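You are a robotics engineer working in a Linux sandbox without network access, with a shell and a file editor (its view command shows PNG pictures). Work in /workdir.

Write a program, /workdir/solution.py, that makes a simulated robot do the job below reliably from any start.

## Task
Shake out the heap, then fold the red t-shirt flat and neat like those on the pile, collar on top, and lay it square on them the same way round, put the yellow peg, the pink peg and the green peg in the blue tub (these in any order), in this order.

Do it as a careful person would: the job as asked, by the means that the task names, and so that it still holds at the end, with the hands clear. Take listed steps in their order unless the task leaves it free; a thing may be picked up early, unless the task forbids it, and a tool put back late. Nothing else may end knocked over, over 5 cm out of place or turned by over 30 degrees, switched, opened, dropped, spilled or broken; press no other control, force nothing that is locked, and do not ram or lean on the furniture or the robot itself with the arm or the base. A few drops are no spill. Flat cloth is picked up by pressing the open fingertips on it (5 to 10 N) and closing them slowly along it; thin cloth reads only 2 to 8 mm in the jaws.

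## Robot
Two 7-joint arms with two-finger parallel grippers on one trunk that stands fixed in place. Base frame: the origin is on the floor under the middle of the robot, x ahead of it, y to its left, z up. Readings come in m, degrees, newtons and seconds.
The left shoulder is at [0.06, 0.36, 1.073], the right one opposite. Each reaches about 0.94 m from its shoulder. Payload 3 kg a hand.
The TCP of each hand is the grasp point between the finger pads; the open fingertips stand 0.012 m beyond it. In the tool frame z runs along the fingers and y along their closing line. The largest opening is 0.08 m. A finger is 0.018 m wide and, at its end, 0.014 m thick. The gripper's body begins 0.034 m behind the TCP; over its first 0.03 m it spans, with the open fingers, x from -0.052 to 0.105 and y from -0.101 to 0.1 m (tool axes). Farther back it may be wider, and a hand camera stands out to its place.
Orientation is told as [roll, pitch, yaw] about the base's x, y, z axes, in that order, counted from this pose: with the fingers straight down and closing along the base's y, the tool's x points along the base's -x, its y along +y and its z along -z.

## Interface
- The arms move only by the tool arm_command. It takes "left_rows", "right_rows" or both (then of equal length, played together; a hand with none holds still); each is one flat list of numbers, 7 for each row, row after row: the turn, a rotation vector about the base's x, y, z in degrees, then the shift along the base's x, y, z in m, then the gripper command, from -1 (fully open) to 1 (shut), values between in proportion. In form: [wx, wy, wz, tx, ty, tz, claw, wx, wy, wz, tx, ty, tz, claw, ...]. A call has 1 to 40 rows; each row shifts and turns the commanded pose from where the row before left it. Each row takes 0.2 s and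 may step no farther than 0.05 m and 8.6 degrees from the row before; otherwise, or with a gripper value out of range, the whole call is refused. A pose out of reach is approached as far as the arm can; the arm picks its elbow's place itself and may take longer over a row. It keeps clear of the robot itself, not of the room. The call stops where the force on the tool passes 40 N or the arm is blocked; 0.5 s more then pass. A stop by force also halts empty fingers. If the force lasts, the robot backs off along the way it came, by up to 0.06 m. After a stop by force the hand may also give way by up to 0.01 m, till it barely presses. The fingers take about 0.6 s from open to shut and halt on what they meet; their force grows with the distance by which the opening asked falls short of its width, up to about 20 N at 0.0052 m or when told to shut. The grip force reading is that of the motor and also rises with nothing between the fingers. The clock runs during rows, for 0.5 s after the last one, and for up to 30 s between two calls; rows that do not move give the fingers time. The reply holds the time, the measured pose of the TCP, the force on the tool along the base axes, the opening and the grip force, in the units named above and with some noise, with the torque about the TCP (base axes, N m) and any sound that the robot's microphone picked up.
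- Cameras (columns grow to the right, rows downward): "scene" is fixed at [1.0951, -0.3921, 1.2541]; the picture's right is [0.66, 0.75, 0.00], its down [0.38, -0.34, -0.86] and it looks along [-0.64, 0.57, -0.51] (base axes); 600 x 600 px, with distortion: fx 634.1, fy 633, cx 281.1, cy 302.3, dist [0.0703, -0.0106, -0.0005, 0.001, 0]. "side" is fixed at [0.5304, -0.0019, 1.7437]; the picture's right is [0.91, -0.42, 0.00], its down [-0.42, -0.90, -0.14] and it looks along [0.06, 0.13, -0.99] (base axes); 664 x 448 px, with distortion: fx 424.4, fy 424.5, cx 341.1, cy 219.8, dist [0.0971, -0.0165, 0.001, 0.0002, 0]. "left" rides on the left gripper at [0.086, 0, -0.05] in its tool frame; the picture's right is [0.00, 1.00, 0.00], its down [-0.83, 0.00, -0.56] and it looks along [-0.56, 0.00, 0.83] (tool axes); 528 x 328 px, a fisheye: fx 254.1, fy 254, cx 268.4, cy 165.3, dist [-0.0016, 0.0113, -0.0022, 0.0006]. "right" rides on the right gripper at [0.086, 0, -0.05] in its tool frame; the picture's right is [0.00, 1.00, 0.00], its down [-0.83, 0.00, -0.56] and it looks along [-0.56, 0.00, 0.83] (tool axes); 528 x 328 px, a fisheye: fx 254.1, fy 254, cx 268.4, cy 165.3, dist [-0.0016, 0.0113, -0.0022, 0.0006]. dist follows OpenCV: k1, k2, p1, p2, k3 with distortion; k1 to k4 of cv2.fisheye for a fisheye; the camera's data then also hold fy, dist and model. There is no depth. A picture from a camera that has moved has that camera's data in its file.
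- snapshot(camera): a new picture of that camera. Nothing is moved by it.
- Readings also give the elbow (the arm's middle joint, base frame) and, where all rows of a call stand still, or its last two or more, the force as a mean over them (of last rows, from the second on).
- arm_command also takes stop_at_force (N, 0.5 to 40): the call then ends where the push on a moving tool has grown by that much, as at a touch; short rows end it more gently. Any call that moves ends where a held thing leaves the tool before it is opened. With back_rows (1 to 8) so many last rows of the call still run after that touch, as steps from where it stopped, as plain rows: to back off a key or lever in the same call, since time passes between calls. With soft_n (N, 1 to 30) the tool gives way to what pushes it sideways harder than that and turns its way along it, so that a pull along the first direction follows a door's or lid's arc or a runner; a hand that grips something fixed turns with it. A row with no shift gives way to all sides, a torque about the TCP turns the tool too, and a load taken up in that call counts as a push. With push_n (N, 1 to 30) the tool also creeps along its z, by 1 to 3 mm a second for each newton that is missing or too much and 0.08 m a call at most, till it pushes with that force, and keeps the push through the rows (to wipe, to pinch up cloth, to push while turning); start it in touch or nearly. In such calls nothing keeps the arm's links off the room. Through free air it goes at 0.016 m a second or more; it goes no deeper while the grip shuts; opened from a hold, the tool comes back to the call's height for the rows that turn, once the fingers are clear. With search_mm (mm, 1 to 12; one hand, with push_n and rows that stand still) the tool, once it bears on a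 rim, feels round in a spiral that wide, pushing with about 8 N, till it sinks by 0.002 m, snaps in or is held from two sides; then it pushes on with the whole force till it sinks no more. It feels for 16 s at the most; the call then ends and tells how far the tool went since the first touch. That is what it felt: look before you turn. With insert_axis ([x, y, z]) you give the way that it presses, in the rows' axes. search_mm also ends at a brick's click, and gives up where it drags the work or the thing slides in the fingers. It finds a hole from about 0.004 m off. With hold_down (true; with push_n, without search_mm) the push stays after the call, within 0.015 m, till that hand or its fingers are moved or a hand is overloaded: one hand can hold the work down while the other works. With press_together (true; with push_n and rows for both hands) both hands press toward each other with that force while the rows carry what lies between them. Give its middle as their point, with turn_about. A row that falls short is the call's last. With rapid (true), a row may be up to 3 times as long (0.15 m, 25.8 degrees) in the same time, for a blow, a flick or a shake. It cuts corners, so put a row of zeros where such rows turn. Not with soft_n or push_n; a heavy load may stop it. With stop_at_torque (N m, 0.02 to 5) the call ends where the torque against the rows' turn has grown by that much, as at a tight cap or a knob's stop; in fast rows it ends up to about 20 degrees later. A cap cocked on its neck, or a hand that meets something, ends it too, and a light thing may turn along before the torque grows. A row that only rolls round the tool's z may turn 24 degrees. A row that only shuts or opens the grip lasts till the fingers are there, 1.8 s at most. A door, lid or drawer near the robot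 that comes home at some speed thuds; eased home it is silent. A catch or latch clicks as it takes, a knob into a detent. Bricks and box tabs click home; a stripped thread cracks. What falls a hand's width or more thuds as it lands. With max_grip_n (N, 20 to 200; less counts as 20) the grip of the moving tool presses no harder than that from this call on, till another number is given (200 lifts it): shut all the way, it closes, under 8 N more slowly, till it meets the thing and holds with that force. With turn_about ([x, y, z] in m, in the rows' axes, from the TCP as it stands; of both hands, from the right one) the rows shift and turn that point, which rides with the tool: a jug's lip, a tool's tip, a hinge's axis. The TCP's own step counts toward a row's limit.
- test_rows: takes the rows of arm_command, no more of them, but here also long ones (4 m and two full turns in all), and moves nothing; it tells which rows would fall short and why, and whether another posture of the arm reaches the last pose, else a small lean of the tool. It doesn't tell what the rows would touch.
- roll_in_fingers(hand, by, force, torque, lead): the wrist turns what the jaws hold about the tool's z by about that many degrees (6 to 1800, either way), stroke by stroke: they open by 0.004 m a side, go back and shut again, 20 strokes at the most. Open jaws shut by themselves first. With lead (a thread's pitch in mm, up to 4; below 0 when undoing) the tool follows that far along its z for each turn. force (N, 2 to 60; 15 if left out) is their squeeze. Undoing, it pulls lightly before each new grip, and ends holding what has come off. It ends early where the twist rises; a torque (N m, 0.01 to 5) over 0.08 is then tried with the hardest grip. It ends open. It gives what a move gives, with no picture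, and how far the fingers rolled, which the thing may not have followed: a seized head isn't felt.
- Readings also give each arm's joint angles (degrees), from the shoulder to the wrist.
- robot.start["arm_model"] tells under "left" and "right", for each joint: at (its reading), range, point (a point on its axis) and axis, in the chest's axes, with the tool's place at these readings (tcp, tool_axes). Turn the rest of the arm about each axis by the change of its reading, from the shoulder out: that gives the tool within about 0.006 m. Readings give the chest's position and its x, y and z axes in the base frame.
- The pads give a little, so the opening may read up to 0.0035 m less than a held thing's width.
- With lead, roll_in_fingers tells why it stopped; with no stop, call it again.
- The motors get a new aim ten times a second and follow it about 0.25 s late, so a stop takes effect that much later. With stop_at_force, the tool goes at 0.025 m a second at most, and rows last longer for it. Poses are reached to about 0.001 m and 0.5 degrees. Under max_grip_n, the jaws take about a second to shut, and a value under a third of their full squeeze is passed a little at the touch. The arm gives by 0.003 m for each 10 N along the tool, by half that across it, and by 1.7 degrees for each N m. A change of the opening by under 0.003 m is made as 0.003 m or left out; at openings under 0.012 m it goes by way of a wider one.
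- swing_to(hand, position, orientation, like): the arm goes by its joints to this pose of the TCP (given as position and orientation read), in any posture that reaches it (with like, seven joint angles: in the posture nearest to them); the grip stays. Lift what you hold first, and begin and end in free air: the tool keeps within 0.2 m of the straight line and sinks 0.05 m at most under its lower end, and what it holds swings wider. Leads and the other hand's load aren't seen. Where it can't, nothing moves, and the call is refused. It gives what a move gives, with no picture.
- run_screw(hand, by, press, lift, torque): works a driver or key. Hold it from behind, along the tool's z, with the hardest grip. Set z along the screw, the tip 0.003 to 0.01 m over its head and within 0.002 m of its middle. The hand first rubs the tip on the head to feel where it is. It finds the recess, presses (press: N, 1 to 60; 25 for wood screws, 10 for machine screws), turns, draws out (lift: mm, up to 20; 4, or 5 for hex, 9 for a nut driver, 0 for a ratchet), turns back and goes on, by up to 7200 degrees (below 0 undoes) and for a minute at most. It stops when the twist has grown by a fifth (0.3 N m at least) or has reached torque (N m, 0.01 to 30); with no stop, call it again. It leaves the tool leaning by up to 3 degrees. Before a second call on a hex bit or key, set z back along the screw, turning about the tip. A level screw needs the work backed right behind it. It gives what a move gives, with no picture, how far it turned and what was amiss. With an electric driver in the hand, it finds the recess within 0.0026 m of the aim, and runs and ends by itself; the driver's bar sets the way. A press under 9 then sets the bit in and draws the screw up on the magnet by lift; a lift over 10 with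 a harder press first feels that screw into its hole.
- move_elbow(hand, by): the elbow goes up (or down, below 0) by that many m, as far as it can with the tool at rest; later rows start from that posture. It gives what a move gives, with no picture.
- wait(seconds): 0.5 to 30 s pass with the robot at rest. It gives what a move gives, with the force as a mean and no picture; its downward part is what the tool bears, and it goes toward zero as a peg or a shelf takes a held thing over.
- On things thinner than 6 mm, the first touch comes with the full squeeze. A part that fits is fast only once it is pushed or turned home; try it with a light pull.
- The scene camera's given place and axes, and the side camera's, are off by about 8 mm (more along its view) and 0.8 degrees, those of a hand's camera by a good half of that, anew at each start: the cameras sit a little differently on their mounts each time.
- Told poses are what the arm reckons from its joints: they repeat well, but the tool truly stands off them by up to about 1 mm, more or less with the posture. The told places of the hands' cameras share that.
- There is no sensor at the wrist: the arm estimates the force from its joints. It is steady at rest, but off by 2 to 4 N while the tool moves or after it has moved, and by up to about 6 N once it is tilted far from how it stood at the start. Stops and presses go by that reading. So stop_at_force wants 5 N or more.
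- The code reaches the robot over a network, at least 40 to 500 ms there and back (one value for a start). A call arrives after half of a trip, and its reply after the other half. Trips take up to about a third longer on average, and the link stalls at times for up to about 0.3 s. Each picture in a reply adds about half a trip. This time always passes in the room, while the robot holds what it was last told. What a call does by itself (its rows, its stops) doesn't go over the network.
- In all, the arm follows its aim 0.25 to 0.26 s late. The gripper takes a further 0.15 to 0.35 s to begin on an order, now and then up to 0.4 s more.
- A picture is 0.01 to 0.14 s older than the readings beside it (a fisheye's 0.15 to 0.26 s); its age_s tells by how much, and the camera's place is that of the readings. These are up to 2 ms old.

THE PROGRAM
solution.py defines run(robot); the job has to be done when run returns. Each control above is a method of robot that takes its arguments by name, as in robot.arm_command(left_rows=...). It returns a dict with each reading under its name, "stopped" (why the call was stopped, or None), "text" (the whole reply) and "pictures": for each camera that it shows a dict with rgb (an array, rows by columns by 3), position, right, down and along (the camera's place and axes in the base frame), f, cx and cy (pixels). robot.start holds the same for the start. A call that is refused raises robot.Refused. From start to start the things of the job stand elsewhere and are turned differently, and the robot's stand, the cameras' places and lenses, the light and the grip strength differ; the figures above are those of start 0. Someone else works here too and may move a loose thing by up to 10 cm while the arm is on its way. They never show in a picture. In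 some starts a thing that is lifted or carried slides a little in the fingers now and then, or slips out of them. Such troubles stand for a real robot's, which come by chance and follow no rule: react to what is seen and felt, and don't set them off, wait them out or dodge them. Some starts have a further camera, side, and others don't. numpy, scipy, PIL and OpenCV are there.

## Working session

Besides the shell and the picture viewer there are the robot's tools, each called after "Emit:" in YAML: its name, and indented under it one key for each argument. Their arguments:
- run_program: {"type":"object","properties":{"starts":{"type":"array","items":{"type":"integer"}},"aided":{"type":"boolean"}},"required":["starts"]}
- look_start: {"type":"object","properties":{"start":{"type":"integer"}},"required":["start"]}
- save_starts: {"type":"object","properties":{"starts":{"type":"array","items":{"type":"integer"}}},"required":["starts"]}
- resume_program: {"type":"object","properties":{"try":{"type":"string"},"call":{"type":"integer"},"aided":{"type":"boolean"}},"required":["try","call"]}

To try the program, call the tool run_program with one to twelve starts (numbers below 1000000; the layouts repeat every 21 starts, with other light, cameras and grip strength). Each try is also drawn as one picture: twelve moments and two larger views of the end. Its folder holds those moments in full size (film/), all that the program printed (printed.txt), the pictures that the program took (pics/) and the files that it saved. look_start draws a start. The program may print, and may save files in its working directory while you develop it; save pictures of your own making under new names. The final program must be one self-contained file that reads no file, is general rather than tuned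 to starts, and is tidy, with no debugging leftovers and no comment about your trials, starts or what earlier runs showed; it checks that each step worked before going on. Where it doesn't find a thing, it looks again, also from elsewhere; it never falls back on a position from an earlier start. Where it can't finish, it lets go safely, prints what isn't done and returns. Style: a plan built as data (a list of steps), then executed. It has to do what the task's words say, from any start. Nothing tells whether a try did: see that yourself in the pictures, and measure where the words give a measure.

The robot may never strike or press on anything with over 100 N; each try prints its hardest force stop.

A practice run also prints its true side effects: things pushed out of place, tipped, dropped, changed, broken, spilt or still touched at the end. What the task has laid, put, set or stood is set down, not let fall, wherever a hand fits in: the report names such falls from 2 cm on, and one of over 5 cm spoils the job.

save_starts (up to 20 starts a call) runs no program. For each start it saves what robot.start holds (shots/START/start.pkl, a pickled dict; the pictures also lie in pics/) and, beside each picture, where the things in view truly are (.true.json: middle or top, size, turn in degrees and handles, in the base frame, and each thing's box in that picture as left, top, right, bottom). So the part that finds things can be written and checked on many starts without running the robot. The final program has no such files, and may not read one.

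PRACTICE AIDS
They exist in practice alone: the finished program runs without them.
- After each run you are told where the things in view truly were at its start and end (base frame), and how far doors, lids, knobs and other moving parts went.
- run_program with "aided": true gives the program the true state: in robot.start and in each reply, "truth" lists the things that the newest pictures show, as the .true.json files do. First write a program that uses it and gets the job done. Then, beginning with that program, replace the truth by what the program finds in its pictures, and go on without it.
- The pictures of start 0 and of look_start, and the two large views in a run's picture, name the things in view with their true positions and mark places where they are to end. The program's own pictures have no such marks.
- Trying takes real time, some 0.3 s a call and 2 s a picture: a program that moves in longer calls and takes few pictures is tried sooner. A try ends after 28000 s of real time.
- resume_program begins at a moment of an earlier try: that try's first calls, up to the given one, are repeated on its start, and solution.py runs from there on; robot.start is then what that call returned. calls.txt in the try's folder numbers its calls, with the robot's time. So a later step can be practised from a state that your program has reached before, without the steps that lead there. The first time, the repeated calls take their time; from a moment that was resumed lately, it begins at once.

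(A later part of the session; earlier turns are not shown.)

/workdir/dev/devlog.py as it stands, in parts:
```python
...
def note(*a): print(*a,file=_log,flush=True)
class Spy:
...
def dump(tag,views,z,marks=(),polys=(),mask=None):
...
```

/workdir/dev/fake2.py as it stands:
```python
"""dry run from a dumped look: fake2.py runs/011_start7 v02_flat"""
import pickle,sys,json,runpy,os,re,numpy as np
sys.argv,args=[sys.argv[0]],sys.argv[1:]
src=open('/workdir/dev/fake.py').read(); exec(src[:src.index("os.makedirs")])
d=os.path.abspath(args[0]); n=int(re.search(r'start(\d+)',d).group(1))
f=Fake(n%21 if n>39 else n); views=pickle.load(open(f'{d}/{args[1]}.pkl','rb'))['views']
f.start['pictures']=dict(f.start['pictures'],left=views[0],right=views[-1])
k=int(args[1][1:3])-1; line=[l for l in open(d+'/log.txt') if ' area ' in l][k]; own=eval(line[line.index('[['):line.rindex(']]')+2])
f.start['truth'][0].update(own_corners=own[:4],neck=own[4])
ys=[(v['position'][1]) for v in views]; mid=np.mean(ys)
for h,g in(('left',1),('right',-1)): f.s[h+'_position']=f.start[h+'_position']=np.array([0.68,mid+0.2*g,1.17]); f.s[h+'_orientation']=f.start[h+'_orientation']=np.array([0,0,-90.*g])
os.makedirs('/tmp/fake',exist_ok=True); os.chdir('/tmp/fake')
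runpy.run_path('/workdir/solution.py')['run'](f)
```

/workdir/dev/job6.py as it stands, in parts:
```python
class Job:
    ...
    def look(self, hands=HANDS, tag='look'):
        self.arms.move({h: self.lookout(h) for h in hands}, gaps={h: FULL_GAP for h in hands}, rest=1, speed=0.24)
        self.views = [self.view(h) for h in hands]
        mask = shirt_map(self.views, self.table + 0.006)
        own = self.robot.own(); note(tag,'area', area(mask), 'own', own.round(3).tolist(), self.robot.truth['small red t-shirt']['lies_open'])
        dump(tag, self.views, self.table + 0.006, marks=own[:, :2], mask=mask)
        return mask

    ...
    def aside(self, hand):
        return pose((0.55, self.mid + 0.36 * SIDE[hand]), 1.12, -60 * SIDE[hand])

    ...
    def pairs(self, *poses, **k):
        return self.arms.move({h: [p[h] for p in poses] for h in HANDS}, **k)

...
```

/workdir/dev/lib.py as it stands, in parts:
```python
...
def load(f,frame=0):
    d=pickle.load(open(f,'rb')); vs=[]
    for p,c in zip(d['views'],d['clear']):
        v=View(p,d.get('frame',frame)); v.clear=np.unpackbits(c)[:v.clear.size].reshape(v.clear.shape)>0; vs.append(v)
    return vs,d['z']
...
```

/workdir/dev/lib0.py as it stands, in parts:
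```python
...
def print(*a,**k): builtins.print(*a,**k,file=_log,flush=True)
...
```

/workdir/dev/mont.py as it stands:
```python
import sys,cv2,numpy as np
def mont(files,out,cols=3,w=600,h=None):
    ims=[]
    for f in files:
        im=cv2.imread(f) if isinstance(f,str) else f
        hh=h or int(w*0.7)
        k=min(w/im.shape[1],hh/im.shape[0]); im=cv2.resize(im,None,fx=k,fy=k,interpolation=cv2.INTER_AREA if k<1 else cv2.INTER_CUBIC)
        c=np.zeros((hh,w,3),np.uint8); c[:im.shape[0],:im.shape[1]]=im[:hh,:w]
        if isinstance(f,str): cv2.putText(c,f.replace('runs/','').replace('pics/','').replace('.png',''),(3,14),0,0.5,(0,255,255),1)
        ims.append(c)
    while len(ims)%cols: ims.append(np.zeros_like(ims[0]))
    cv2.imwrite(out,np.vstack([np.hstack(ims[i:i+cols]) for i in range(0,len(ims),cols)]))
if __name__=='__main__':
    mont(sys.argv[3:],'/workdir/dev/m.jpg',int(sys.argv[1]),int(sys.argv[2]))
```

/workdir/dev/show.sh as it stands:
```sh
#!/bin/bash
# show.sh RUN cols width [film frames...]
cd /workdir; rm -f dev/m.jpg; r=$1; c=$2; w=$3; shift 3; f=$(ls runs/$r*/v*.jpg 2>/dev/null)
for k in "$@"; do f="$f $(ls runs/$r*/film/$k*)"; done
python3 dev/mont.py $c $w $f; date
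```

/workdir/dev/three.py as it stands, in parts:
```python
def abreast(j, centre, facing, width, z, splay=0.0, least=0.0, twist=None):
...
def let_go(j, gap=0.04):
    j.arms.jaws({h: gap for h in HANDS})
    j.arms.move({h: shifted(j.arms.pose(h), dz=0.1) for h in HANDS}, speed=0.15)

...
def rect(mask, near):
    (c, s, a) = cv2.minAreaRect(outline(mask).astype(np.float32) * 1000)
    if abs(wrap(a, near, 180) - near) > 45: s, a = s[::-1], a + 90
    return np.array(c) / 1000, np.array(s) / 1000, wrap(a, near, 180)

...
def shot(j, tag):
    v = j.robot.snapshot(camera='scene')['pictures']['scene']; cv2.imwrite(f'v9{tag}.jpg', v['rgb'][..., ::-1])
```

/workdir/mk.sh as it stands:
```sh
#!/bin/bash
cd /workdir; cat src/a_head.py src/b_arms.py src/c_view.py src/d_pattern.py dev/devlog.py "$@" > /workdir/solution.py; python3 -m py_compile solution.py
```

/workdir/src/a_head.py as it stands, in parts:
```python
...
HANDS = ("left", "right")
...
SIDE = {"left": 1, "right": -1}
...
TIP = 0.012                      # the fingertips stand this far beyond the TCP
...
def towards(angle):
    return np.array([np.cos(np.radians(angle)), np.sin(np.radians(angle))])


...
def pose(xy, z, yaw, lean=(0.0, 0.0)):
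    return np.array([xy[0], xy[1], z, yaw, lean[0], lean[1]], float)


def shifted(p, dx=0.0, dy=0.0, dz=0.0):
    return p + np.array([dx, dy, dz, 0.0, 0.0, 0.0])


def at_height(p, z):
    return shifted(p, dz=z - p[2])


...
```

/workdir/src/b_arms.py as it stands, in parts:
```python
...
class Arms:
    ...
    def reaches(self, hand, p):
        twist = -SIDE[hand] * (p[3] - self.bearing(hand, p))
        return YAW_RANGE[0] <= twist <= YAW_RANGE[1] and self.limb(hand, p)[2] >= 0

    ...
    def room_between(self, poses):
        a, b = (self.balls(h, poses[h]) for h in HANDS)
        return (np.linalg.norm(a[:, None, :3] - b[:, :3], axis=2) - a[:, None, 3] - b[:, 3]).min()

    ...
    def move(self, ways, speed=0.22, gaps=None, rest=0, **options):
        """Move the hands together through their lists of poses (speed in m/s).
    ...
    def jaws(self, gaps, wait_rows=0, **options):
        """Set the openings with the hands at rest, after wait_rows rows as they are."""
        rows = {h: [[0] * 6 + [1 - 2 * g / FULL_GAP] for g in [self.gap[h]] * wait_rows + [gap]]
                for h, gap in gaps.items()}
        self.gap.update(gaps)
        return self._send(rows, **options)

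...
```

View /workdir/dev/m.jpg

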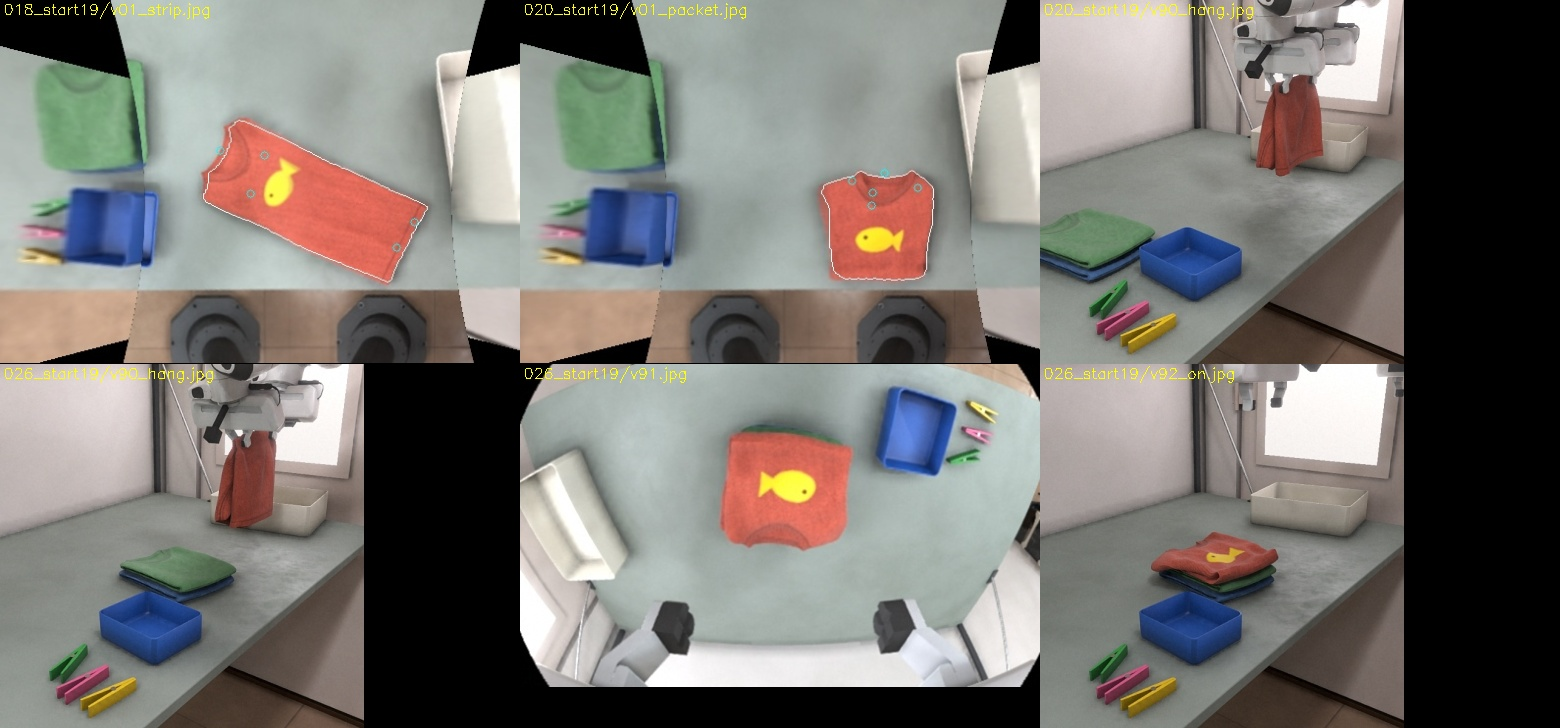

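```bash
cd /workdir && cat > dev/e19.py <<'EOF'

def spine_pinch2(j, centre, facing, w, z, splay, gap, push, roll=0):
    ps = {}
    for h in HANDS:
        n = towards(facing + 90) * SIDE[h]
        ps[h] = pose(centre + n * w / 2, z + TIP, facing - 90 * SIDE[h], -n * splay[h] + towards(facing) * roll)
    arms = j.arms; note('spine', [arms.reaches(h, ps[h]) for h in HANDS], arms.room_between(ps))
    wide = {h: at_height(p, z + 0.2) + np.r_[towards(facing + 90) * SIDE[h] * 0.03 - (0.04, 0), 0, 0, 0, 0] for h, p in ps.items()}
    arms.move({h: [wide[h], at_height(p, z + 0.08), at_height(p, z + 0.04), at_height(p, z + 0.03)] for h, p in ps.items()},
              gaps={h: gap for h in ps}, speed=(0.24, 0.2, 0.2, 0.06))
    arms.jaws({h: 0.0 for h in ps}, wait_rows=5, push_n=push)

def run(robot):
    robot = Spy(robot); j = Job(robot); arms = j.arms; T = 0.74
    try:
        j.mid = -0.01
        c, s, a = np.array([0.687, -0.038]), (0.436, 0.187), 65.15
        spine = c + towards(a) * (s[0] / 2 - 0.217); w = 0.095
        spine_pinch2(j, spine, a, w, T, {'left': 20, 'right': 16}, gap=0.07, push=11)
        j.pairs(abreast(j, spine, a, w, T + 0.12, splay=18), abreast(j, spine, a - 10, w, T + 0.28, splay=18), abreast(j, (0.70, -0.1), 0, w, T + 0.28, splay=18), speed=0.12)
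        shot(j, '0_hang')
        length = 0.21; sp = np.array([0.55, -0.13])
        pts = [(length + 0.02, length + 0.05), (length + 0.02, length + 0.015), (length * 0.55, length * 0.55 + 0.015), (0.045, 0.06), (0.012, 0.03)]
        j.pairs(*[abreast(j, sp + towards(0) * d, 0, w, T + h, splay=18) for d, h in pts], speed=[0.15] + [0.1] * 4)
        let_go(j)
        mask = j.look(tag='packet'); note(rect(mask, 0)); shot(j, '2_on')
    except Exception as e:
        note('TROUBLE', traceback.format_exc()); print(e)
EOF
./mk.sh dev/job6.py dev/three.py dev/e19.py && python3 dev/fake2.py runs/018_start19 v01_strip; head -5 /tmp/fake/log.txt | cut -c1-250
```

```text
spine [np.True_, np.True_] 0.015534131881581648
  #1 t=4.1 w=0  L[ 0.644 -0.017  0.77 ][  0 -20 -25]F[0. 0. 0.] 70.0mm 0.1N R[ 0.731 -0.057  0.77 ][  0 -16 155]F[0. 0. 0.] 70.0mm 0.1N  
  #2 t=6.0 w=0 {'push_n': 11} L[ 0.644 -0.017  0.77 ][  0 -20 -25]F[0. 0. 0.] 3.0mm 0.1N R[ 0.731 -0.057  0.77 ][  0 -16 155]F[0. 0. 0.] 3.0mm 0.1N  
  #3 t=10.7 w=0  L[ 0.7   -0.053  1.02 ][  0 -18 -90]F[0. 0. 0.] 3.0mm 0.1N R[ 0.7   -0.148  1.02 ][  0 -18  90]F[0. 0. 0.] 3.0mm 0.1N  
  #5 t=15.6 w=0  L[ 0.562 -0.083  0.77 ][  0 -18 -90]F[0. 0. 0.] 3.0mm 0.1N R[ 0.562 -0.177  0.77 ][  0 -18  90]F[0. 0. 0.] 3.0mm 0.1N  
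```

Emit:
resume_program:
  try: "018_start19"
  call: 54
  aided: true

```text
start 19: the program ran to its end; ended at 177 s after 11 calls; force stops 0; side effects: none; picture: runs/028_start19/film.png
truly, at the start (base frame, m): small red t-shirt middle [0.767, -0.01, 0.772], its own corners (two of the hem, then the upper outer ends) [[0.846, -0.005, 0.741], [0.774, -0.014, 0.741], [0.718, 0.089, 0.741], [0.822, -0.086, 0.741]], the middle of its top edge [0.683, 0.013, 0.745], 20% lying open; yellow peg middle [0.58, 0.504, 0.749], turned -101.0 degrees; peg tub top [0.645, 0.342, 0.744], turned -96.0 degrees; pink peg middle [0.63, 0.505, 0.749], turned -95.0 degrees; green peg middle [0.687, 0.482, 0.749], turned -74.0 degrees; blue tub middle [0.645, 0.342, 0.765], turned -96.0 degrees
truly, at the end (base frame, m): small red t-shirt middle [0.633, -0.129, 0.754], its own corners (two of the hem, then the upper outer ends) [[0.718, -0.078, 0.75], [0.713, -0.193, 0.747], [0.678, -0.122, 0.753], [0.692, -0.131, 0.746]], the middle of its top edge [0.749, -0.14, 0.742], 29% lying open; yellow peg middle [0.58, 0.504, 0.749], turned -101.0 degrees; peg tub top [0.645, 0.342, 0.744], turned -96.0 degrees; pink peg middle [0.63, 0.505, 0.749], turned -95.0 degrees; green peg middle [0.687, 0.482, 0.749], turned -74.0 degrees; blue tub middle [0.645, 0.342, 0.765], turned -96.0 degrees
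```

```bash
cd /workdir && cut -c1-250 runs/028_start19/log.txt; dev/show.sh 028 3 520
```

```text
spine [np.True_, np.True_] 0.015534131881581648
  #1 t=153.4 w=3  L[ 0.645 -0.018  0.77 ][  0 -20 -25]F[-1.1 -1.4  0.2] 70.1mm 0.0N R[ 0.73  -0.057  0.77 ][  0 -16 155]F[-0.1  0.5  0.4] 70.1mm 0.0N  
  #2 t=157.6 w=22 {'push_n': 11} L[ 0.652 -0.021  0.759][  0 -21 -25]F[ 0.   0.3 12.1] 8.6mm 20.0N R[ 0.727 -0.054  0.758][  0 -15 155]F[-1.   1.5 11.8] 8.5mm 17.1N  
  #3 t=162.8 w=47  L[ 0.698 -0.052  1.013][  0 -18 -90]F[-0.7 -1.2 -1. ] 8.3mm 18.8N R[ 0.698 -0.148  1.014][  0 -18  90]F[ 1.1  1.7 -1.2] 8.0mm 15.2N  
  #5 t=168.3 w=75  L[ 0.563 -0.082  0.771][  0 -18 -90]F[-0.5 -1.4  1.6] 8.3mm 19.2N R[ 0.562 -0.177  0.77 ][  0 -18  90]F[-0.3  1.7  0.8] 8.0mm 14.7N  
  #6 t=169.9 w=83  L[ 0.563 -0.082  0.77 ][  0 -18 -90]F[ 0.  -1.8  0.1] 40.3mm 0.1N R[ 0.562 -0.177  0.771][  0 -18  90]F[-0.4  1.4  0.4] 40.0mm 0.0N  
  #7 t=171.6 w=87  L[ 0.562 -0.082  0.869][  0 -18 -90]F[ 0.7 -1.9 -1.2] 40.3mm 0.0N R[ 0.562 -0.177  0.871][  0 -18  90]F[ 0.1  0.8 -0.4] 40.0mm 0.1N  
  #8 t=174.6 w=88  L[0.68  0.19  1.172][  0   0 -90]F[-0.6 -1.9 -0.8] 80.0mm 0.1N R[ 0.68  -0.209  1.17 ][ 0  0 90]F[-1.   0.2  2. ] 80.0mm 0.1N  
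packet area 0.041912 own [[0.718, -0.078, 0.75], [0.713, -0.193, 0.747], [0.678, -0.122, 0.753], [0.692, -0.131, 0.746], [0.749, -0.14, 0.742]] 0.29
(array([ 0.641, -0.136]), array([0.226, 0.212]), 0.0)
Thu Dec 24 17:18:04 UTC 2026
```

View /workdir/dev/m.jpg

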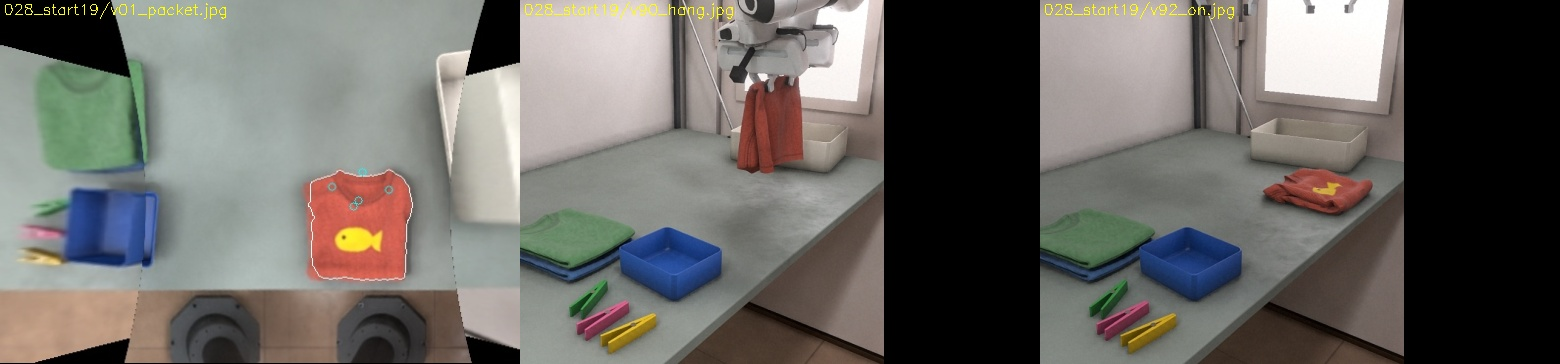

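```bash
cd /workdir && python3 - <<'EOF'
import cv2,numpy as np,pickle
a=cv2.imread('runs/028_start19/v92_on.jpg')[220:400,340:580]; b=cv2.imread('runs/028_start19/v90_hang.jpg')[110:290,290:530]
d=pickle.load(open('runs/028_start19/v01_packet.pkl','rb'))
ims=[cv2.resize(x,None,fx=3,fy=3,interpolation=cv2.INTER_CUBIC) for x in (a,b)]
v=[cv2.resize(p['rgb'][...,::-1],(720,447),interpolation=cv2.INTER_CUBIC) for p in d['views']]
cv2.imwrite('dev/m.jpg',np.vstack([np.hstack(ims),np.hstack(v)]))
EOF
python3 - <<'EOF'
import json
t=json.load(open('/workdir/shots/19/pics/000_scene.true.json')) if False else None
import glob
f=glob.glob('/workdir/shots/19/**/*.true.json',recursive=True); print(f)
for x in json.load(open(f[0])): print(x)
EOF
```

```text
['/workdir/shots/19/pics/000_side.true.json', '/workdir/shots/19/pics/000_scene.true.json', '/workdir/shots/19/pics/000_right.true.json', '/workdir/shots/19/pics/000_left.true.json']
time_s
things
```

View /workdir/dev/m.jpg

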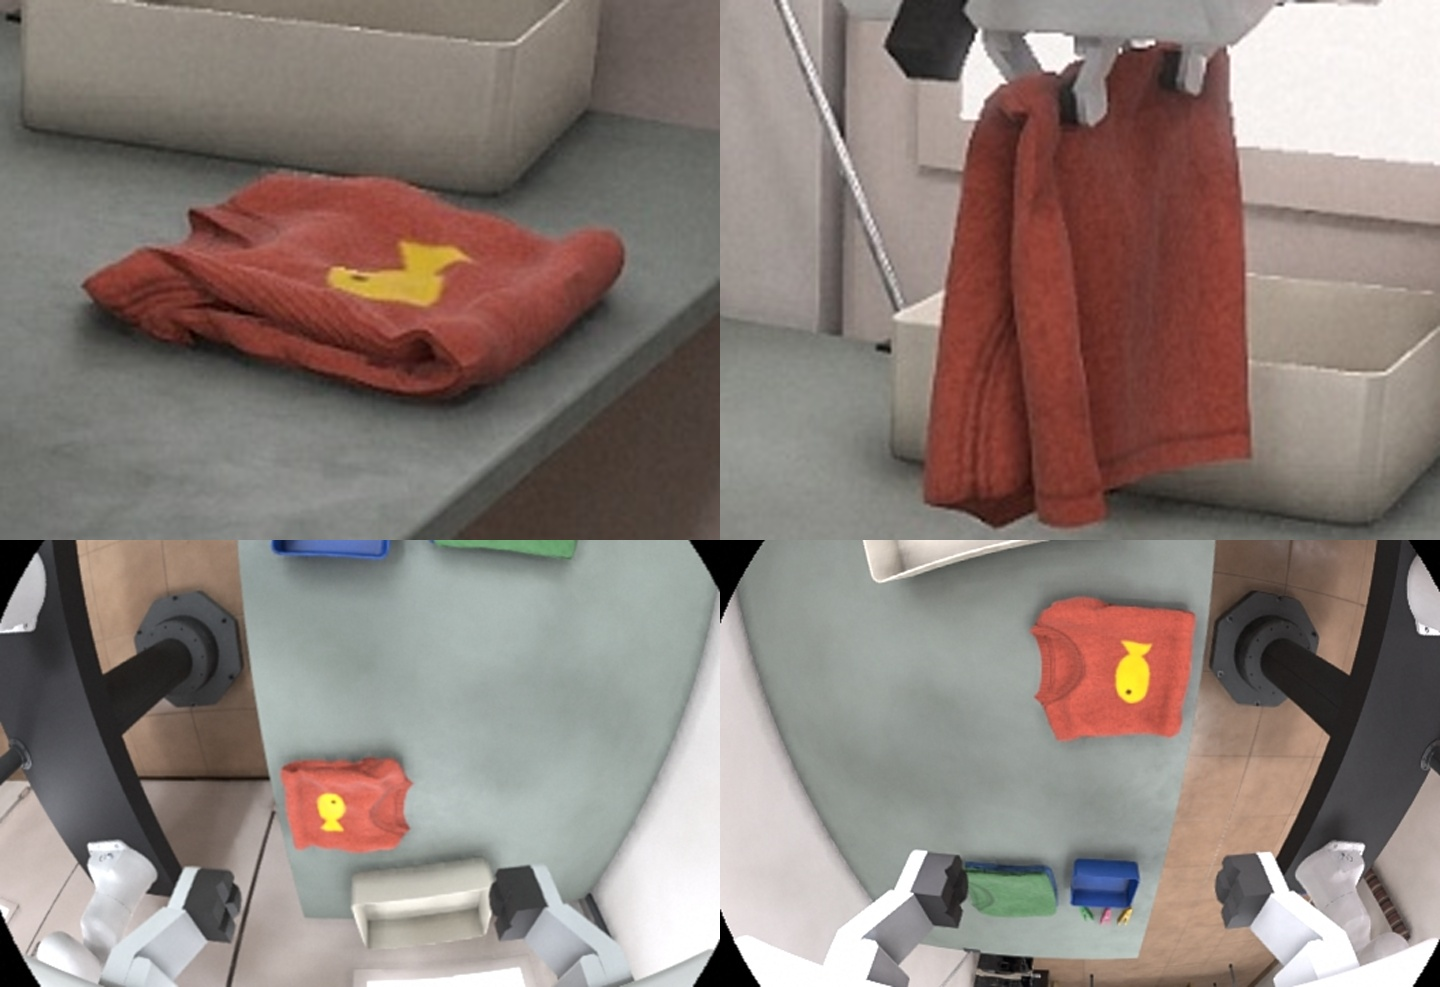

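```bash
cd /workdir; ls runs/009_start*/v*.jpg runs/008_start*/v*.jpg | tr '\n' ' '; python3 dev/mont.py 4 400 runs/009_start*/v*diag.jpg runs/009_start*/v*flat.jpg
```

```text
runs/009_start0/v01_heap.jpg runs/009_start0/v02_trail.jpg runs/009_start0/v03_trail.jpg runs/009_start0/v04_diag.jpg runs/009_start0/v05_flat.jpg runs/009_start1/v01_heap.jpg runs/009_start1/v02_trail.jpg runs/009_start1/v03_trail.jpg runs/009_start1/v04_diag.jpg runs/009_start1/v05_flat.jpg runs/009_start15/v01_heap.jpg runs/009_start15/v02_trail.jpg runs/009_start15/v03_trail.jpg runs/009_start15/v04_diag.jpg runs/009_start19/v01_heap.jpg runs/009_start19/v02_trail.jpg runs/009_start19/v03_trail.jpg runs/009_start19/v04_diag.jpg runs/009_start19/v05_flat.jpg runs/009_start2/v01_heap.jpg runs/009_start2/v02_trail.jpg runs/009_start20/v01_heap.jpg runs/009_start20/v02_trail.jpg runs/009_start20/v03_trail.jpg runs/009_start20/v04_diag.jpg runs/009_start20/v05_flat.jpg runs/009_start3/v01_heap.jpg runs/009_start3/v02_trail.jpg runs/009_start3/v03_trail.jpg runs/009_start3/v04_diag.jpg runs/009_start3/v05_flat.jpg runs/009_start7/v01_heap.jpg runs/009_start7/v02_trail.jpg runs/009_start7/v03_trail.jpg runs/009_start7/v04_diag.jpg runs/009_start7/v05_flat.jpg ls: cannot access 'runs/008_start*/v*.jpg': No such file or directory
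```

View /workdir/dev/m.jpg

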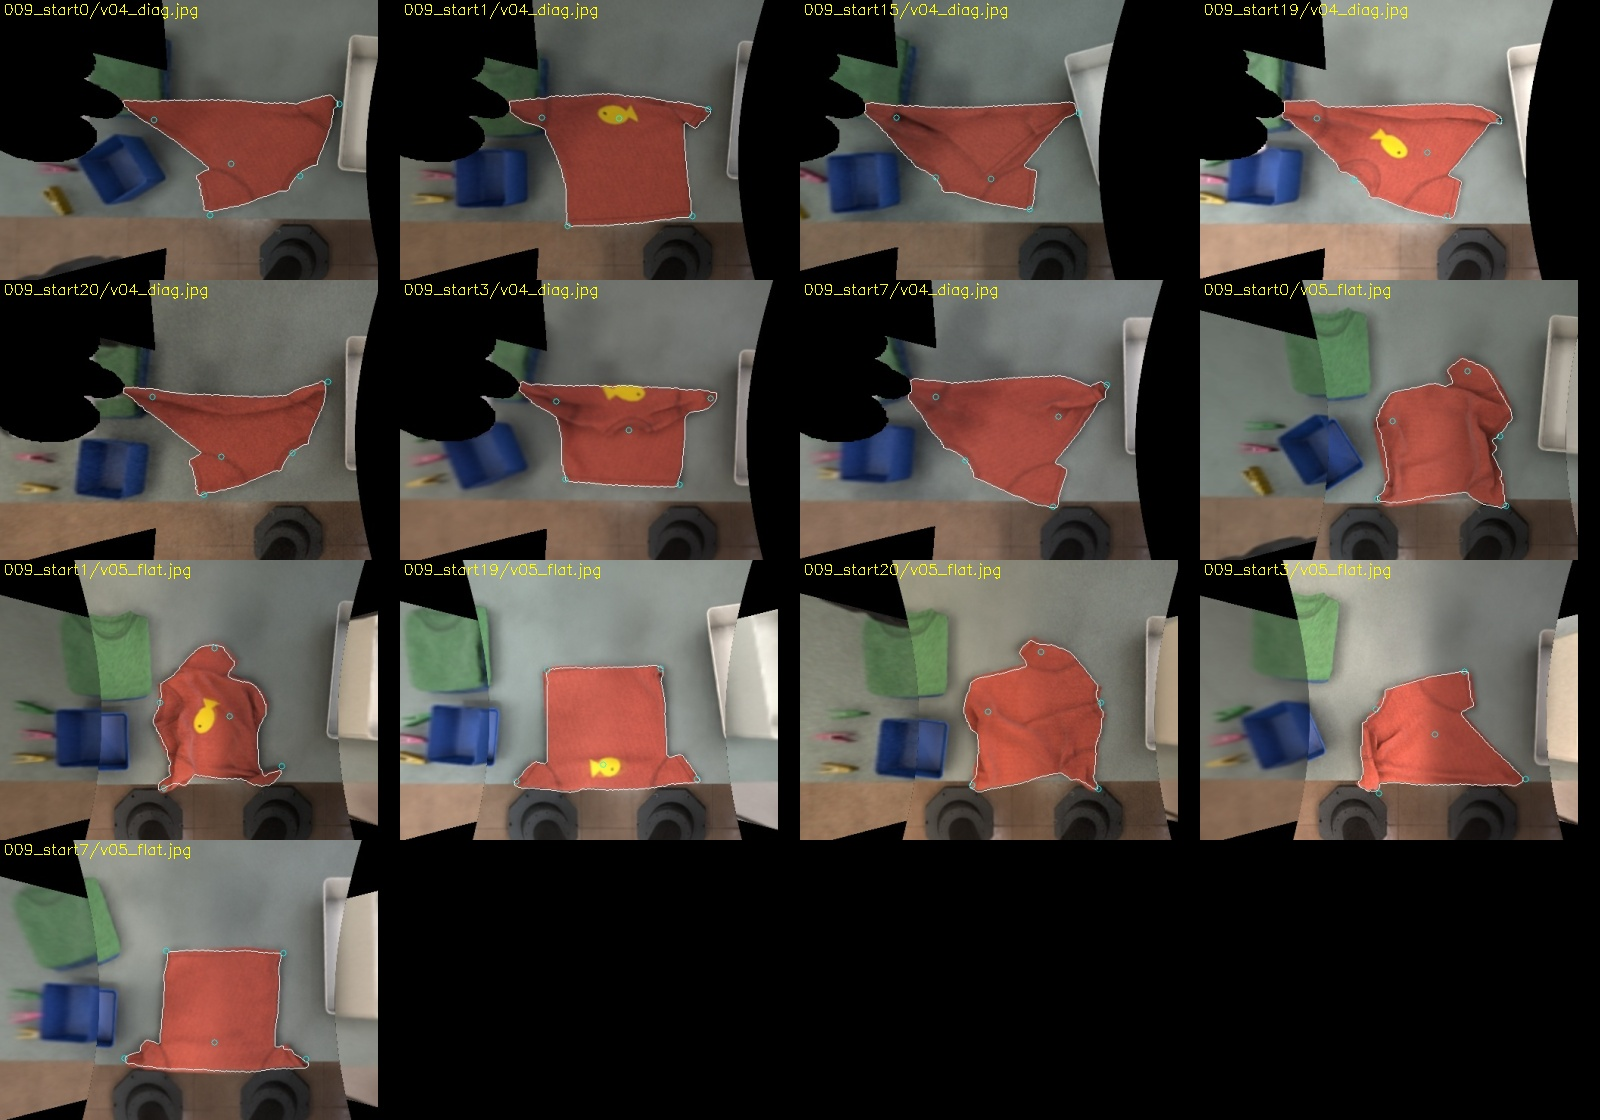

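```bash
cd /workdir && python3 - <<'EOF'
import pickle,json,numpy as np
np.set_printoptions(precision=2,suppress=True,linewidth=200)
for n in range(40):
    s=pickle.load(open(f'shots/{n}/start.pkl','rb')); p=s['pictures']['scene']
    print(n,np.array(p['position']),np.array(p['along']),p['rgb'].shape[:2],round(p['f']),'side' in s['pictures'], np.array(s['left_position']),np.array(s['right_position']), s['pictures']['left']['rgb'].shape[:2], round(s['pictures']['left']['f']), s['pictures']['left'].get('model'))
EOF
ls runs/009_start19/film
```

```text
0 [ 1.1  -0.39  1.25] [-0.64  0.57 -0.51] (600, 600) 634 True [0.58 0.38 1.03] [ 0.41 -0.06  1.07] (328, 528) 254 fisheye
1 [1.06 0.81 1.12] [-0.57 -0.75 -0.33] (600, 600) 683 True [0.49 0.39 1.06] [0.53 0.02 1.05] (328, 528) 254 fisheye
2 [1.18 0.59 1.18] [-0.72 -0.57 -0.38] (600, 600) 620 True [0.43 0.34 1.06] [ 0.51 -0.11  1.09] (328, 528) 254 fisheye
3 [0.63 0.95 1.24] [-0.14 -0.88 -0.46] (600, 600) 657 True [0.49 0.49 1.06] [0.64 0.02 1.03] (328, 528) 254 fisheye
4 [1.01 0.84 1.11] [-0.54 -0.78 -0.31] (600, 600) 654 True [0.44 0.44 1.07] [ 0.56 -0.01  1.08] (328, 528) 254 fisheye
5 [ 1.11 -0.35  1.14] [-0.69  0.64 -0.34] (600, 600) 655 True [0.48 0.47 1.01] [0.62 0.   1.07] (328, 528) 254 fisheye
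6 [1.03 0.75 1.2 ] [-0.55 -0.72 -0.43] (600, 600) 608 True [0.42 0.37 1.02] [ 0.48 -0.04  1.03] (328, 528) 254 fisheye
7 [1.05 0.81 1.14] [-0.56 -0.75 -0.35] (600, 600) 674 True [0.37 0.36 1.07] [ 0.63 -0.02  1.08] (328, 528) 254 fisheye
8 [1.15 1.22 1.22] [-0.48 -0.82 -0.3 ] (600, 600) 843 True [0.42 0.4  1.07] [ 0.66 -0.    1.02] (328, 528) 254 fisheye
9 [1.34 0.24 1.32] [-0.86 -0.22 -0.46] (600, 600) 411 True [0.45 0.5  1.05] [ 0.37 -0.39  1.07] (328, 528) 254 fisheye
10 [0.17 0.9  1.16] [ 0.55 -0.77 -0.33] (600, 600) 782 True [0.35 0.42 1.09] [0.55 0.04 1.07] (328, 528) 254 fisheye
11 [ 1.19 -0.29  1.23] [-0.76  0.45 -0.46] (600, 600) 586 True [0.49 0.4  1.04] [ 0.57 -0.03  1.06] (328, 528) 254 fisheye
12 [1.2  1.03 1.37] [-0.52 -0.74 -0.43] (600, 600) 843 True [0.48 0.45 1.03] [ 0.48 -0.04  1.04] (328, 528) 254 fisheye
13 [0.93 0.9  1.16] [-0.45 -0.82 -0.37] (600, 600) 688 True [0.45 0.39 1.07] [ 0.54 -0.02  1.05] (328, 528) 254 fisheye
14 [1.08 0.71 1.21] [-0.61 -0.67 -0.43] (600, 600) 576 True [0.42 0.4  1.11] [ 0.41 -0.04  1.11] (328, 528) 254 fisheye
15 [0.   0.83 1.14] [ 0.72 -0.63 -0.3 ] (600, 600) 762 True [0.45 0.52 1.07] [0.57 0.03 1.02] (328, 528) 254 fisheye
16 [ 1.34 -0.34  1.09] [-0.96  0.09 -0.27] (600, 600) 634 True [ 0.59 -0.03  1.04] [ 0.43 -0.45  1.04] (328, 528) 254 fisheye
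17 [0.85 0.96 1.18] [-0.37 -0.84 -0.4 ] (600, 600) 666 True [0.39 0.5  1.02] [0.55 0.03 1.1 ] (328, 528) 254 fisheye
18 [0.8  0.83 1.26] [-0.32 -0.81 -0.49] (600, 600) 655 True [0.41 0.34 1.08] [ 0.66 -0.04  1.01] (328, 528) 254 fisheye
19 [0.15 0.89 1.17] [ 0.57 -0.75 -0.34] (600, 600) 792 True [0.36 0.45 1.08] [0.48 0.04 1.03] (328, 528) 254 fisheye
20 [1.06 0.79 1.08] [-0.6  -0.76 -0.27] (600, 600) 637 True [0.38 0.37 1.02] [0.57 0.   1.02] (328, 528) 254 fisheye
21 [ 1.06 -0.44  1.24] [-0.61  0.63 -0.48] (600, 600) 664 True [0.41 0.33 1.05] [ 0.48 -0.05  1.02] (328, 528) 254 fisheye
22 [1.09 1.12 1.38] [-0.44 -0.78 -0.44] (600, 600) 843 True [0.52 0.45 1.07] [ 0.48 -0.04  1.02] (328, 528) 254 fisheye
23 [0.6  0.93 1.11] [-0.11 -0.95 -0.3 ] (600, 600) 727 True [0.53 0.37 1.07] [ 0.48 -0.06  1.03] (328, 528) 254 fisheye
24 [0.11 0.88 1.06] [ 0.61 -0.76 -0.2 ] (600, 600) 796 True [0.44 0.35 1.11] [0.63 0.01 1.08] (328, 528) 254 fisheye
25 [0.28 1.49 1.42] [ 0.2  -0.91 -0.37] (600, 600) 843 True [0.24 0.74 1.  ] [ 0.67 -0.02  1.06] (328, 528) 254 fisheye
26 [ 1.13 -0.27  1.26] [-0.7   0.54 -0.47] (600, 600) 620 True [0.48 0.51 1.1 ] [0.41 0.04 1.08] (328, 528) 254 fisheye
27 [0.22 0.87 1.14] [ 0.46 -0.83 -0.31] (600, 600) 767 True [0.41 0.36 1.07] [ 0.6  -0.02  1.06] (328, 528) 254 fisheye
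28 [0.69 0.99 1.05] [-0.18 -0.96 -0.23] (600, 600) 769 True [0.51 0.48 1.07] [ 0.41 -0.04  1.08] (328, 528) 254 fisheye
29 [0.3  1.01 1.12] [ 0.37 -0.88 -0.29] (600, 600) 740 True [0.44 0.52 1.11] [0.41 0.04 1.07] (328, 528) 254 fisheye
30 [0.82 0.5  1.06] [-0.29 -0.93 -0.22] (600, 600) 843 True [ 0.48 -0.01  1.07] [ 0.49 -0.48  1.09] (328, 528) 254 fisheye
31 [0.84 0.94 1.18] [-0.35 -0.85 -0.39] (600, 600) 684 True [0.5  0.47 1.1 ] [0.48 0.   1.09] (328, 528) 254 fisheye
32 [ 1.16 -0.33  1.22] [-0.73  0.5  -0.46] (600, 600) 597 True [0.49 0.42 1.05] [ 0.48 -0.07  1.02] (328, 528) 254 fisheye
33 [0.64 0.94 1.12] [-0.15 -0.94 -0.32] (600, 600) 730 True [0.44 0.35 1.08] [ 0.68 -0.12  1.08] (328, 528) 254 fisheye
34 [ 1.15 -0.25  1.25] [-0.72  0.5  -0.49] (600, 600) 601 True [0.46 0.42 1.03] [ 0.67 -0.02  1.03] (328, 528) 254 fisheye
35 [ 1.08 -0.44  1.2 ] [-0.64  0.63 -0.43] (600, 600) 650 True [0.41 0.37 1.01] [ 0.41 -0.06  1.1 ] (328, 528) 254 fisheye
36 [-0.11  0.72  1.09] [ 0.86 -0.46 -0.23] (600, 600) 841 True [0.42 0.43 1.07] [0.41 0.04 1.11] (328, 528) 254 fisheye
37 [0.86 0.5  1.07] [-0.32 -0.92 -0.22] (600, 600) 773 True [0.59 0.04 1.11] [ 0.44 -0.36  1.03] (328, 528) 254 fisheye
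38 [1.05 0.88 1.11] [-0.55 -0.77 -0.3 ] (600, 600) 702 True [0.46 0.44 1.05] [0.48 0.06 1.02] (328, 528) 254 fisheye
39 [-0.2   0.91  1.4 ] [ 0.66 -0.64 -0.4 ] (600, 600) 843 True [0.58 0.37 1.05] [ 0.61 -0.15  1.04] (328, 528) 254 fisheye
00_0s.png
01_15s.png
02_22s.png
03_36s.png
04_42s.png
05_56s.png
06_62s.png
07_74s.png
08_80s.png
09_97s.png
10_108s.png
11_117s.png
```

```bash
cd /workdir && tail -3 runs/028_start19/calls.txt | cut -c1-150; cat > dev/e20.py <<'EOF'

def run(robot):
    robot = Spy(robot); j = Job(robot); arms = j.arms; T = 0.74
    try:
        j.mid = -0.01; h = 'left'
        arms.move({'right': j.aside('right')})
        p = pose((0.528 + 0.022, -0.132), T + TIP, -90, (3, 0))
        arms.move({h: [at_height(p, T + 0.15), at_height(p, T + 0.05), at_height(p, T + 0.03)]}, gaps={h: 0.065}, speed=(0.24, 0.2, 0.06))
        arms.jaws({h: 0.0}, wait_rows=5, push_n=11)
        P = lambda d, z: pose((0.55 + d, -0.132), T + z, -90)
        arms.move({h: [P(0.04, 0.12), P(0.14, 0.27)]}, speed=0.12, rest=3)
        shot(j, '0_hang')
        length = 0.2
        pts = [(length + 0.02, length + 0.05), (length + 0.02, length + 0.015), (length * 0.55, length * 0.55 + 0.015), (0.05, 0.06), (0.02, 0.03)]
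        arms.move({h: [P(*q) for q in pts]}, speed=[0.15] + [0.1] * 4)
        arms.jaws({h: 0.04}); arms.move({h: shifted(arms.pose(h), dz=0.1)})
        mask = j.look(tag='packet'); note(rect(mask, 0)); shot(j, '2_on')
    except Exception as e:
        note('TROUBLE', traceback.format_exc()); print(e)
EOF
./mk.sh dev/job6.py dev/three.py dev/e20.py && python3 dev/fake2.py runs/028_start19 v01_packet; tail -5 /tmp/fake/log.txt | cut -c1-250
```

```text
63 174.9 s snapshot
64 175.4 s snapshot
65 176.2 s snapshot
  #7 t=17.0 w=0  L[ 0.57  -0.132  0.77 ][  0   0 -90]F[0. 0. 0.] 40.0mm 0.1N  
  #8 t=18.3 w=0  L[ 0.57  -0.132  0.87 ][  0   0 -90]F[0. 0. 0.] 40.0mm 0.1N  
  #9 t=21.2 w=0  L[0.68 0.19 1.17][  0   0 -90]F[0. 0. 0.] 80.0mm 0.1N R[ 0.68 -0.21  1.17][ 0  0 90]F[0. 0. 0.] 80.0mm 0.1N  
packet area 0.041912 own [[0.718, -0.078, 0.75], [0.713, -0.193, 0.747], [0.678, -0.122, 0.753], [0.692, -0.131, 0.746], [0.749, -0.14, 0.742]] 0.2
(array([ 0.641, -0.136]), array([0.226, 0.212]), 0.0)
```

Emit:
resume_program:
  try: "028_start19"
  call: 65
  aided: true

```text
start 19: the program ran to its end; ended at 192 s after 6 calls; force stops 0; side effects: child tee is still touched; picture: runs/029_start19/film.png
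truly, at the start (base frame, m): small red t-shirt middle [0.767, -0.01, 0.772], its own corners (two of the hem, then the upper outer ends) [[0.846, -0.005, 0.741], [0.774, -0.014, 0.741], [0.718, 0.089, 0.741], [0.822, -0.086, 0.741]], the middle of its top edge [0.683, 0.013, 0.745], 20% lying open; yellow peg middle [0.58, 0.504, 0.749], turned -101.0 degrees; peg tub top [0.645, 0.342, 0.744], turned -96.0 degrees; pink peg middle [0.63, 0.505, 0.749], turned -95.0 degrees; green peg middle [0.687, 0.482, 0.749], turned -74.0 degrees; blue tub middle [0.645, 0.342, 0.765], turned -96.0 degrees
truly, at the end (base frame, m): small red t-shirt middle [0.687, -0.128, 0.899], its own corners (two of the hem, then the upper outer ends) [[0.68, -0.09, 0.794], [0.658, -0.169, 0.803], [0.7, -0.127, 0.837], [0.689, -0.135, 0.824]], the middle of its top edge [0.72, -0.153, 0.795], 12% lying open; yellow peg middle [0.58, 0.504, 0.749], turned -101.0 degrees; peg tub top [0.645, 0.342, 0.744], turned -96.0 degrees; pink peg middle [0.63, 0.505, 0.749], turned -95.0 degrees; green peg middle [0.687, 0.482, 0.749], turned -74.0 degrees; washing basket middle [0.809, -0.416, 0.785], turned 8.0 degrees
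the left hand fell short of [  0.57   -0.132   0.77  -90.      0.      0.   ] at [  0.685  -0.13    0.997 -90.2    -0.199   0.201]
```

```bash
cd /workdir && cut -c1-250 runs/029_start19/log.txt | head -12; python3 - <<'EOF'
import cv2,numpy as np,glob
b=cv2.imread('runs/029_start19/v90_hang.jpg')[80:320,270:560]
c=cv2.imread(sorted(glob.glob('runs/029_start19/film/*'))[-1]); print(c.shape)
cv2.imwrite('dev/m.jpg',np.hstack([cv2.resize(b,(725,600),interpolation=cv2.INTER_CUBIC),cv2.resize(c,(int(600*c.shape[1]/c.shape[0]),600))]))
EOF
```

```text
  #1 t=179.0 w=118  R[ 0.55 -0.37  1.12][ 0  0 60]F[-0.8  0.9  0.7] 80.0mm 0.1N  
  #2 t=182.8 w=121  L[ 0.549 -0.133  0.77 ][  3   0 -90]F[ 0.6 -0.5  0.8] 65.0mm 0.1N  
  #3 t=186.9 w=141 {'push_n': 11} L[ 0.552 -0.134  0.756][  3   0 -90]F[ 0.1 -0.9 10.2] 5.0mm 34.8N  
  #4 t=190.5 w=159  L[ 0.684 -0.13   0.996][  0   0 -90]F[ 0.4 -1.5 -0.7] 5.0mm 35.0N  
  #6 t=192.1 w=167  L[ 0.685 -0.13   0.997][  0   0 -90]F[-0.9 -0.8 -1.6] 5.0mm 35.3N  
TROUBLE Traceback (most recent call last):
  File "solution.py", line 647, in run
    arms.move({h: [P(*q) for q in pts]}, speed=[0.15] + [0.1] * 4)
    ~~~~~~~~~^^^^^^^^^^^^^^^^^^^^^^^^^^^^^^^^^^^^^^^^^^^^^^^^^^^^^
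  File "solution.py", line 203, in move
    raise Trouble(f"the {h} hand fell short of {w[-1].round(3)} at {self.pose(h).round(3)}")
<run_path>.Trouble: the left hand fell short of [  0.57   -0.132   0.77  -90.      0.      0.   ] at [  0.685  -0.13    0.997 -90.2    -0.199   0.201]
(400, 640, 3)
```

View /workdir/dev/m.jpg

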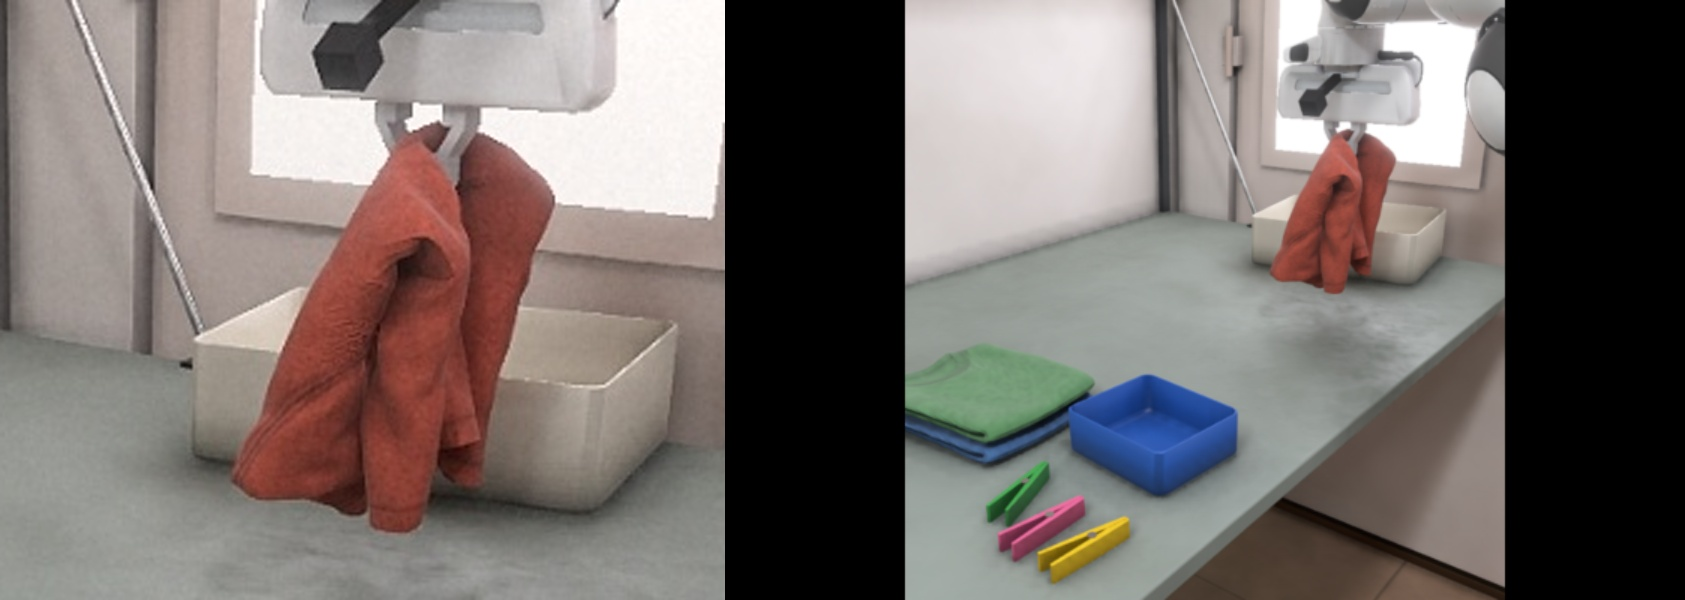

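```bash
cd /workdir; grep '^red' runs/026_start19/log.txt | cut -c1-900; python3 - <<'EOF'
import pickle,json,glob,numpy as np
np.set_printoptions(precision=3,suppress=True,linewidth=200)
def rot(a): c,s=np.cos(np.radians(a)),np.sin(np.radians(a)); return np.array([[c,-s],[s,c]])
T={}
for n in range(21):
    t={}
    for f in glob.glob(f'shots/{n}/pics/*.true.json'):
        for x in json.load(open(f))['things']: t[x['name']]=x
    T[n]=t
    if n==0:
        for k,x in t.items(): print({a:b for a,b in x.items() if a!='box'})
pickle.dump(T,open('dev/truth.pkl','wb'))
EOF
```

```text
red (array([0.762, 0.11 ]), array([0.217, 0.23 ]), -3.5763320922851562) [0.762 0.109] {'name': 'small red t-shirt', 'centre': [0.76, 0.113, 0.793], 'corners': [[0.831, -0.012, 0.778], [0.863, 0.215, 0.781], [0.677, 0.216, 0.804], [0.658, 0.027, 0.788]], 'top_z': 0.814, 'own_corners': [[0.857, 0.135, 0.79], [0.84, 0.022, 0.79], [0.799, 0.122, 0.793], [0.826, 0.117, 0.79]], 'lies_open': 0.31, 'neck': [0.87, 0.094, 0.783]}
{'name': 'small red t-shirt', 'centre': [0.77, -0.113, 0.775], 'corners': [[0.769, -0.206, 0.747], [0.874, -0.122, 0.747], [0.764, 0.007, 0.751], [0.664, -0.084, 0.742]], 'top_z': 0.857, 'own_corners': [[0.763, -0.157, 0.741], [0.743, -0.107, 0.742], [0.76, 0.003, 0.741], [0.828, -0.153, 0.741]], 'lies_open': 0.18, 'neck': [0.771, -0.083, 0.796]}
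{'name': 'yellow peg', 'centre': [0.555, 0.381, 0.749], 'size': [0.084, 0.023, 0.018], 'yaw': -144.0, 'tilt': 0, 'foot_top_z': [0.74, 0.758]}
{'name': 'peg tub', 'top': [0.643, 0.187, 0.744], 'size': [0.114, 0.134], 'yaw': -58.0}
{'name': 'pink peg', 'centre': [0.641, 0.384, 0.749], 'size': [0.084, 0.023, 0.018], 'yaw': -94.0, 'tilt': 0, 'foot_top_z': [0.74, 0.758]}
{'name': 'green peg', 'centre': [0.702, 0.365, 0.749], 'size': [0.084, 0.023, 0.018], 'yaw': -90.0, 'tilt': 0, 'foot_top_z': [0.74, 0.758]}
{'name': 'blue tub', 'centre': [0.643, 0.187, 0.765], 'size': [0.12, 0.14, 0.05], 'yaw': -58.0, 'tilt': 0, 'foot_top_z': [0.74, 0.79]}
```

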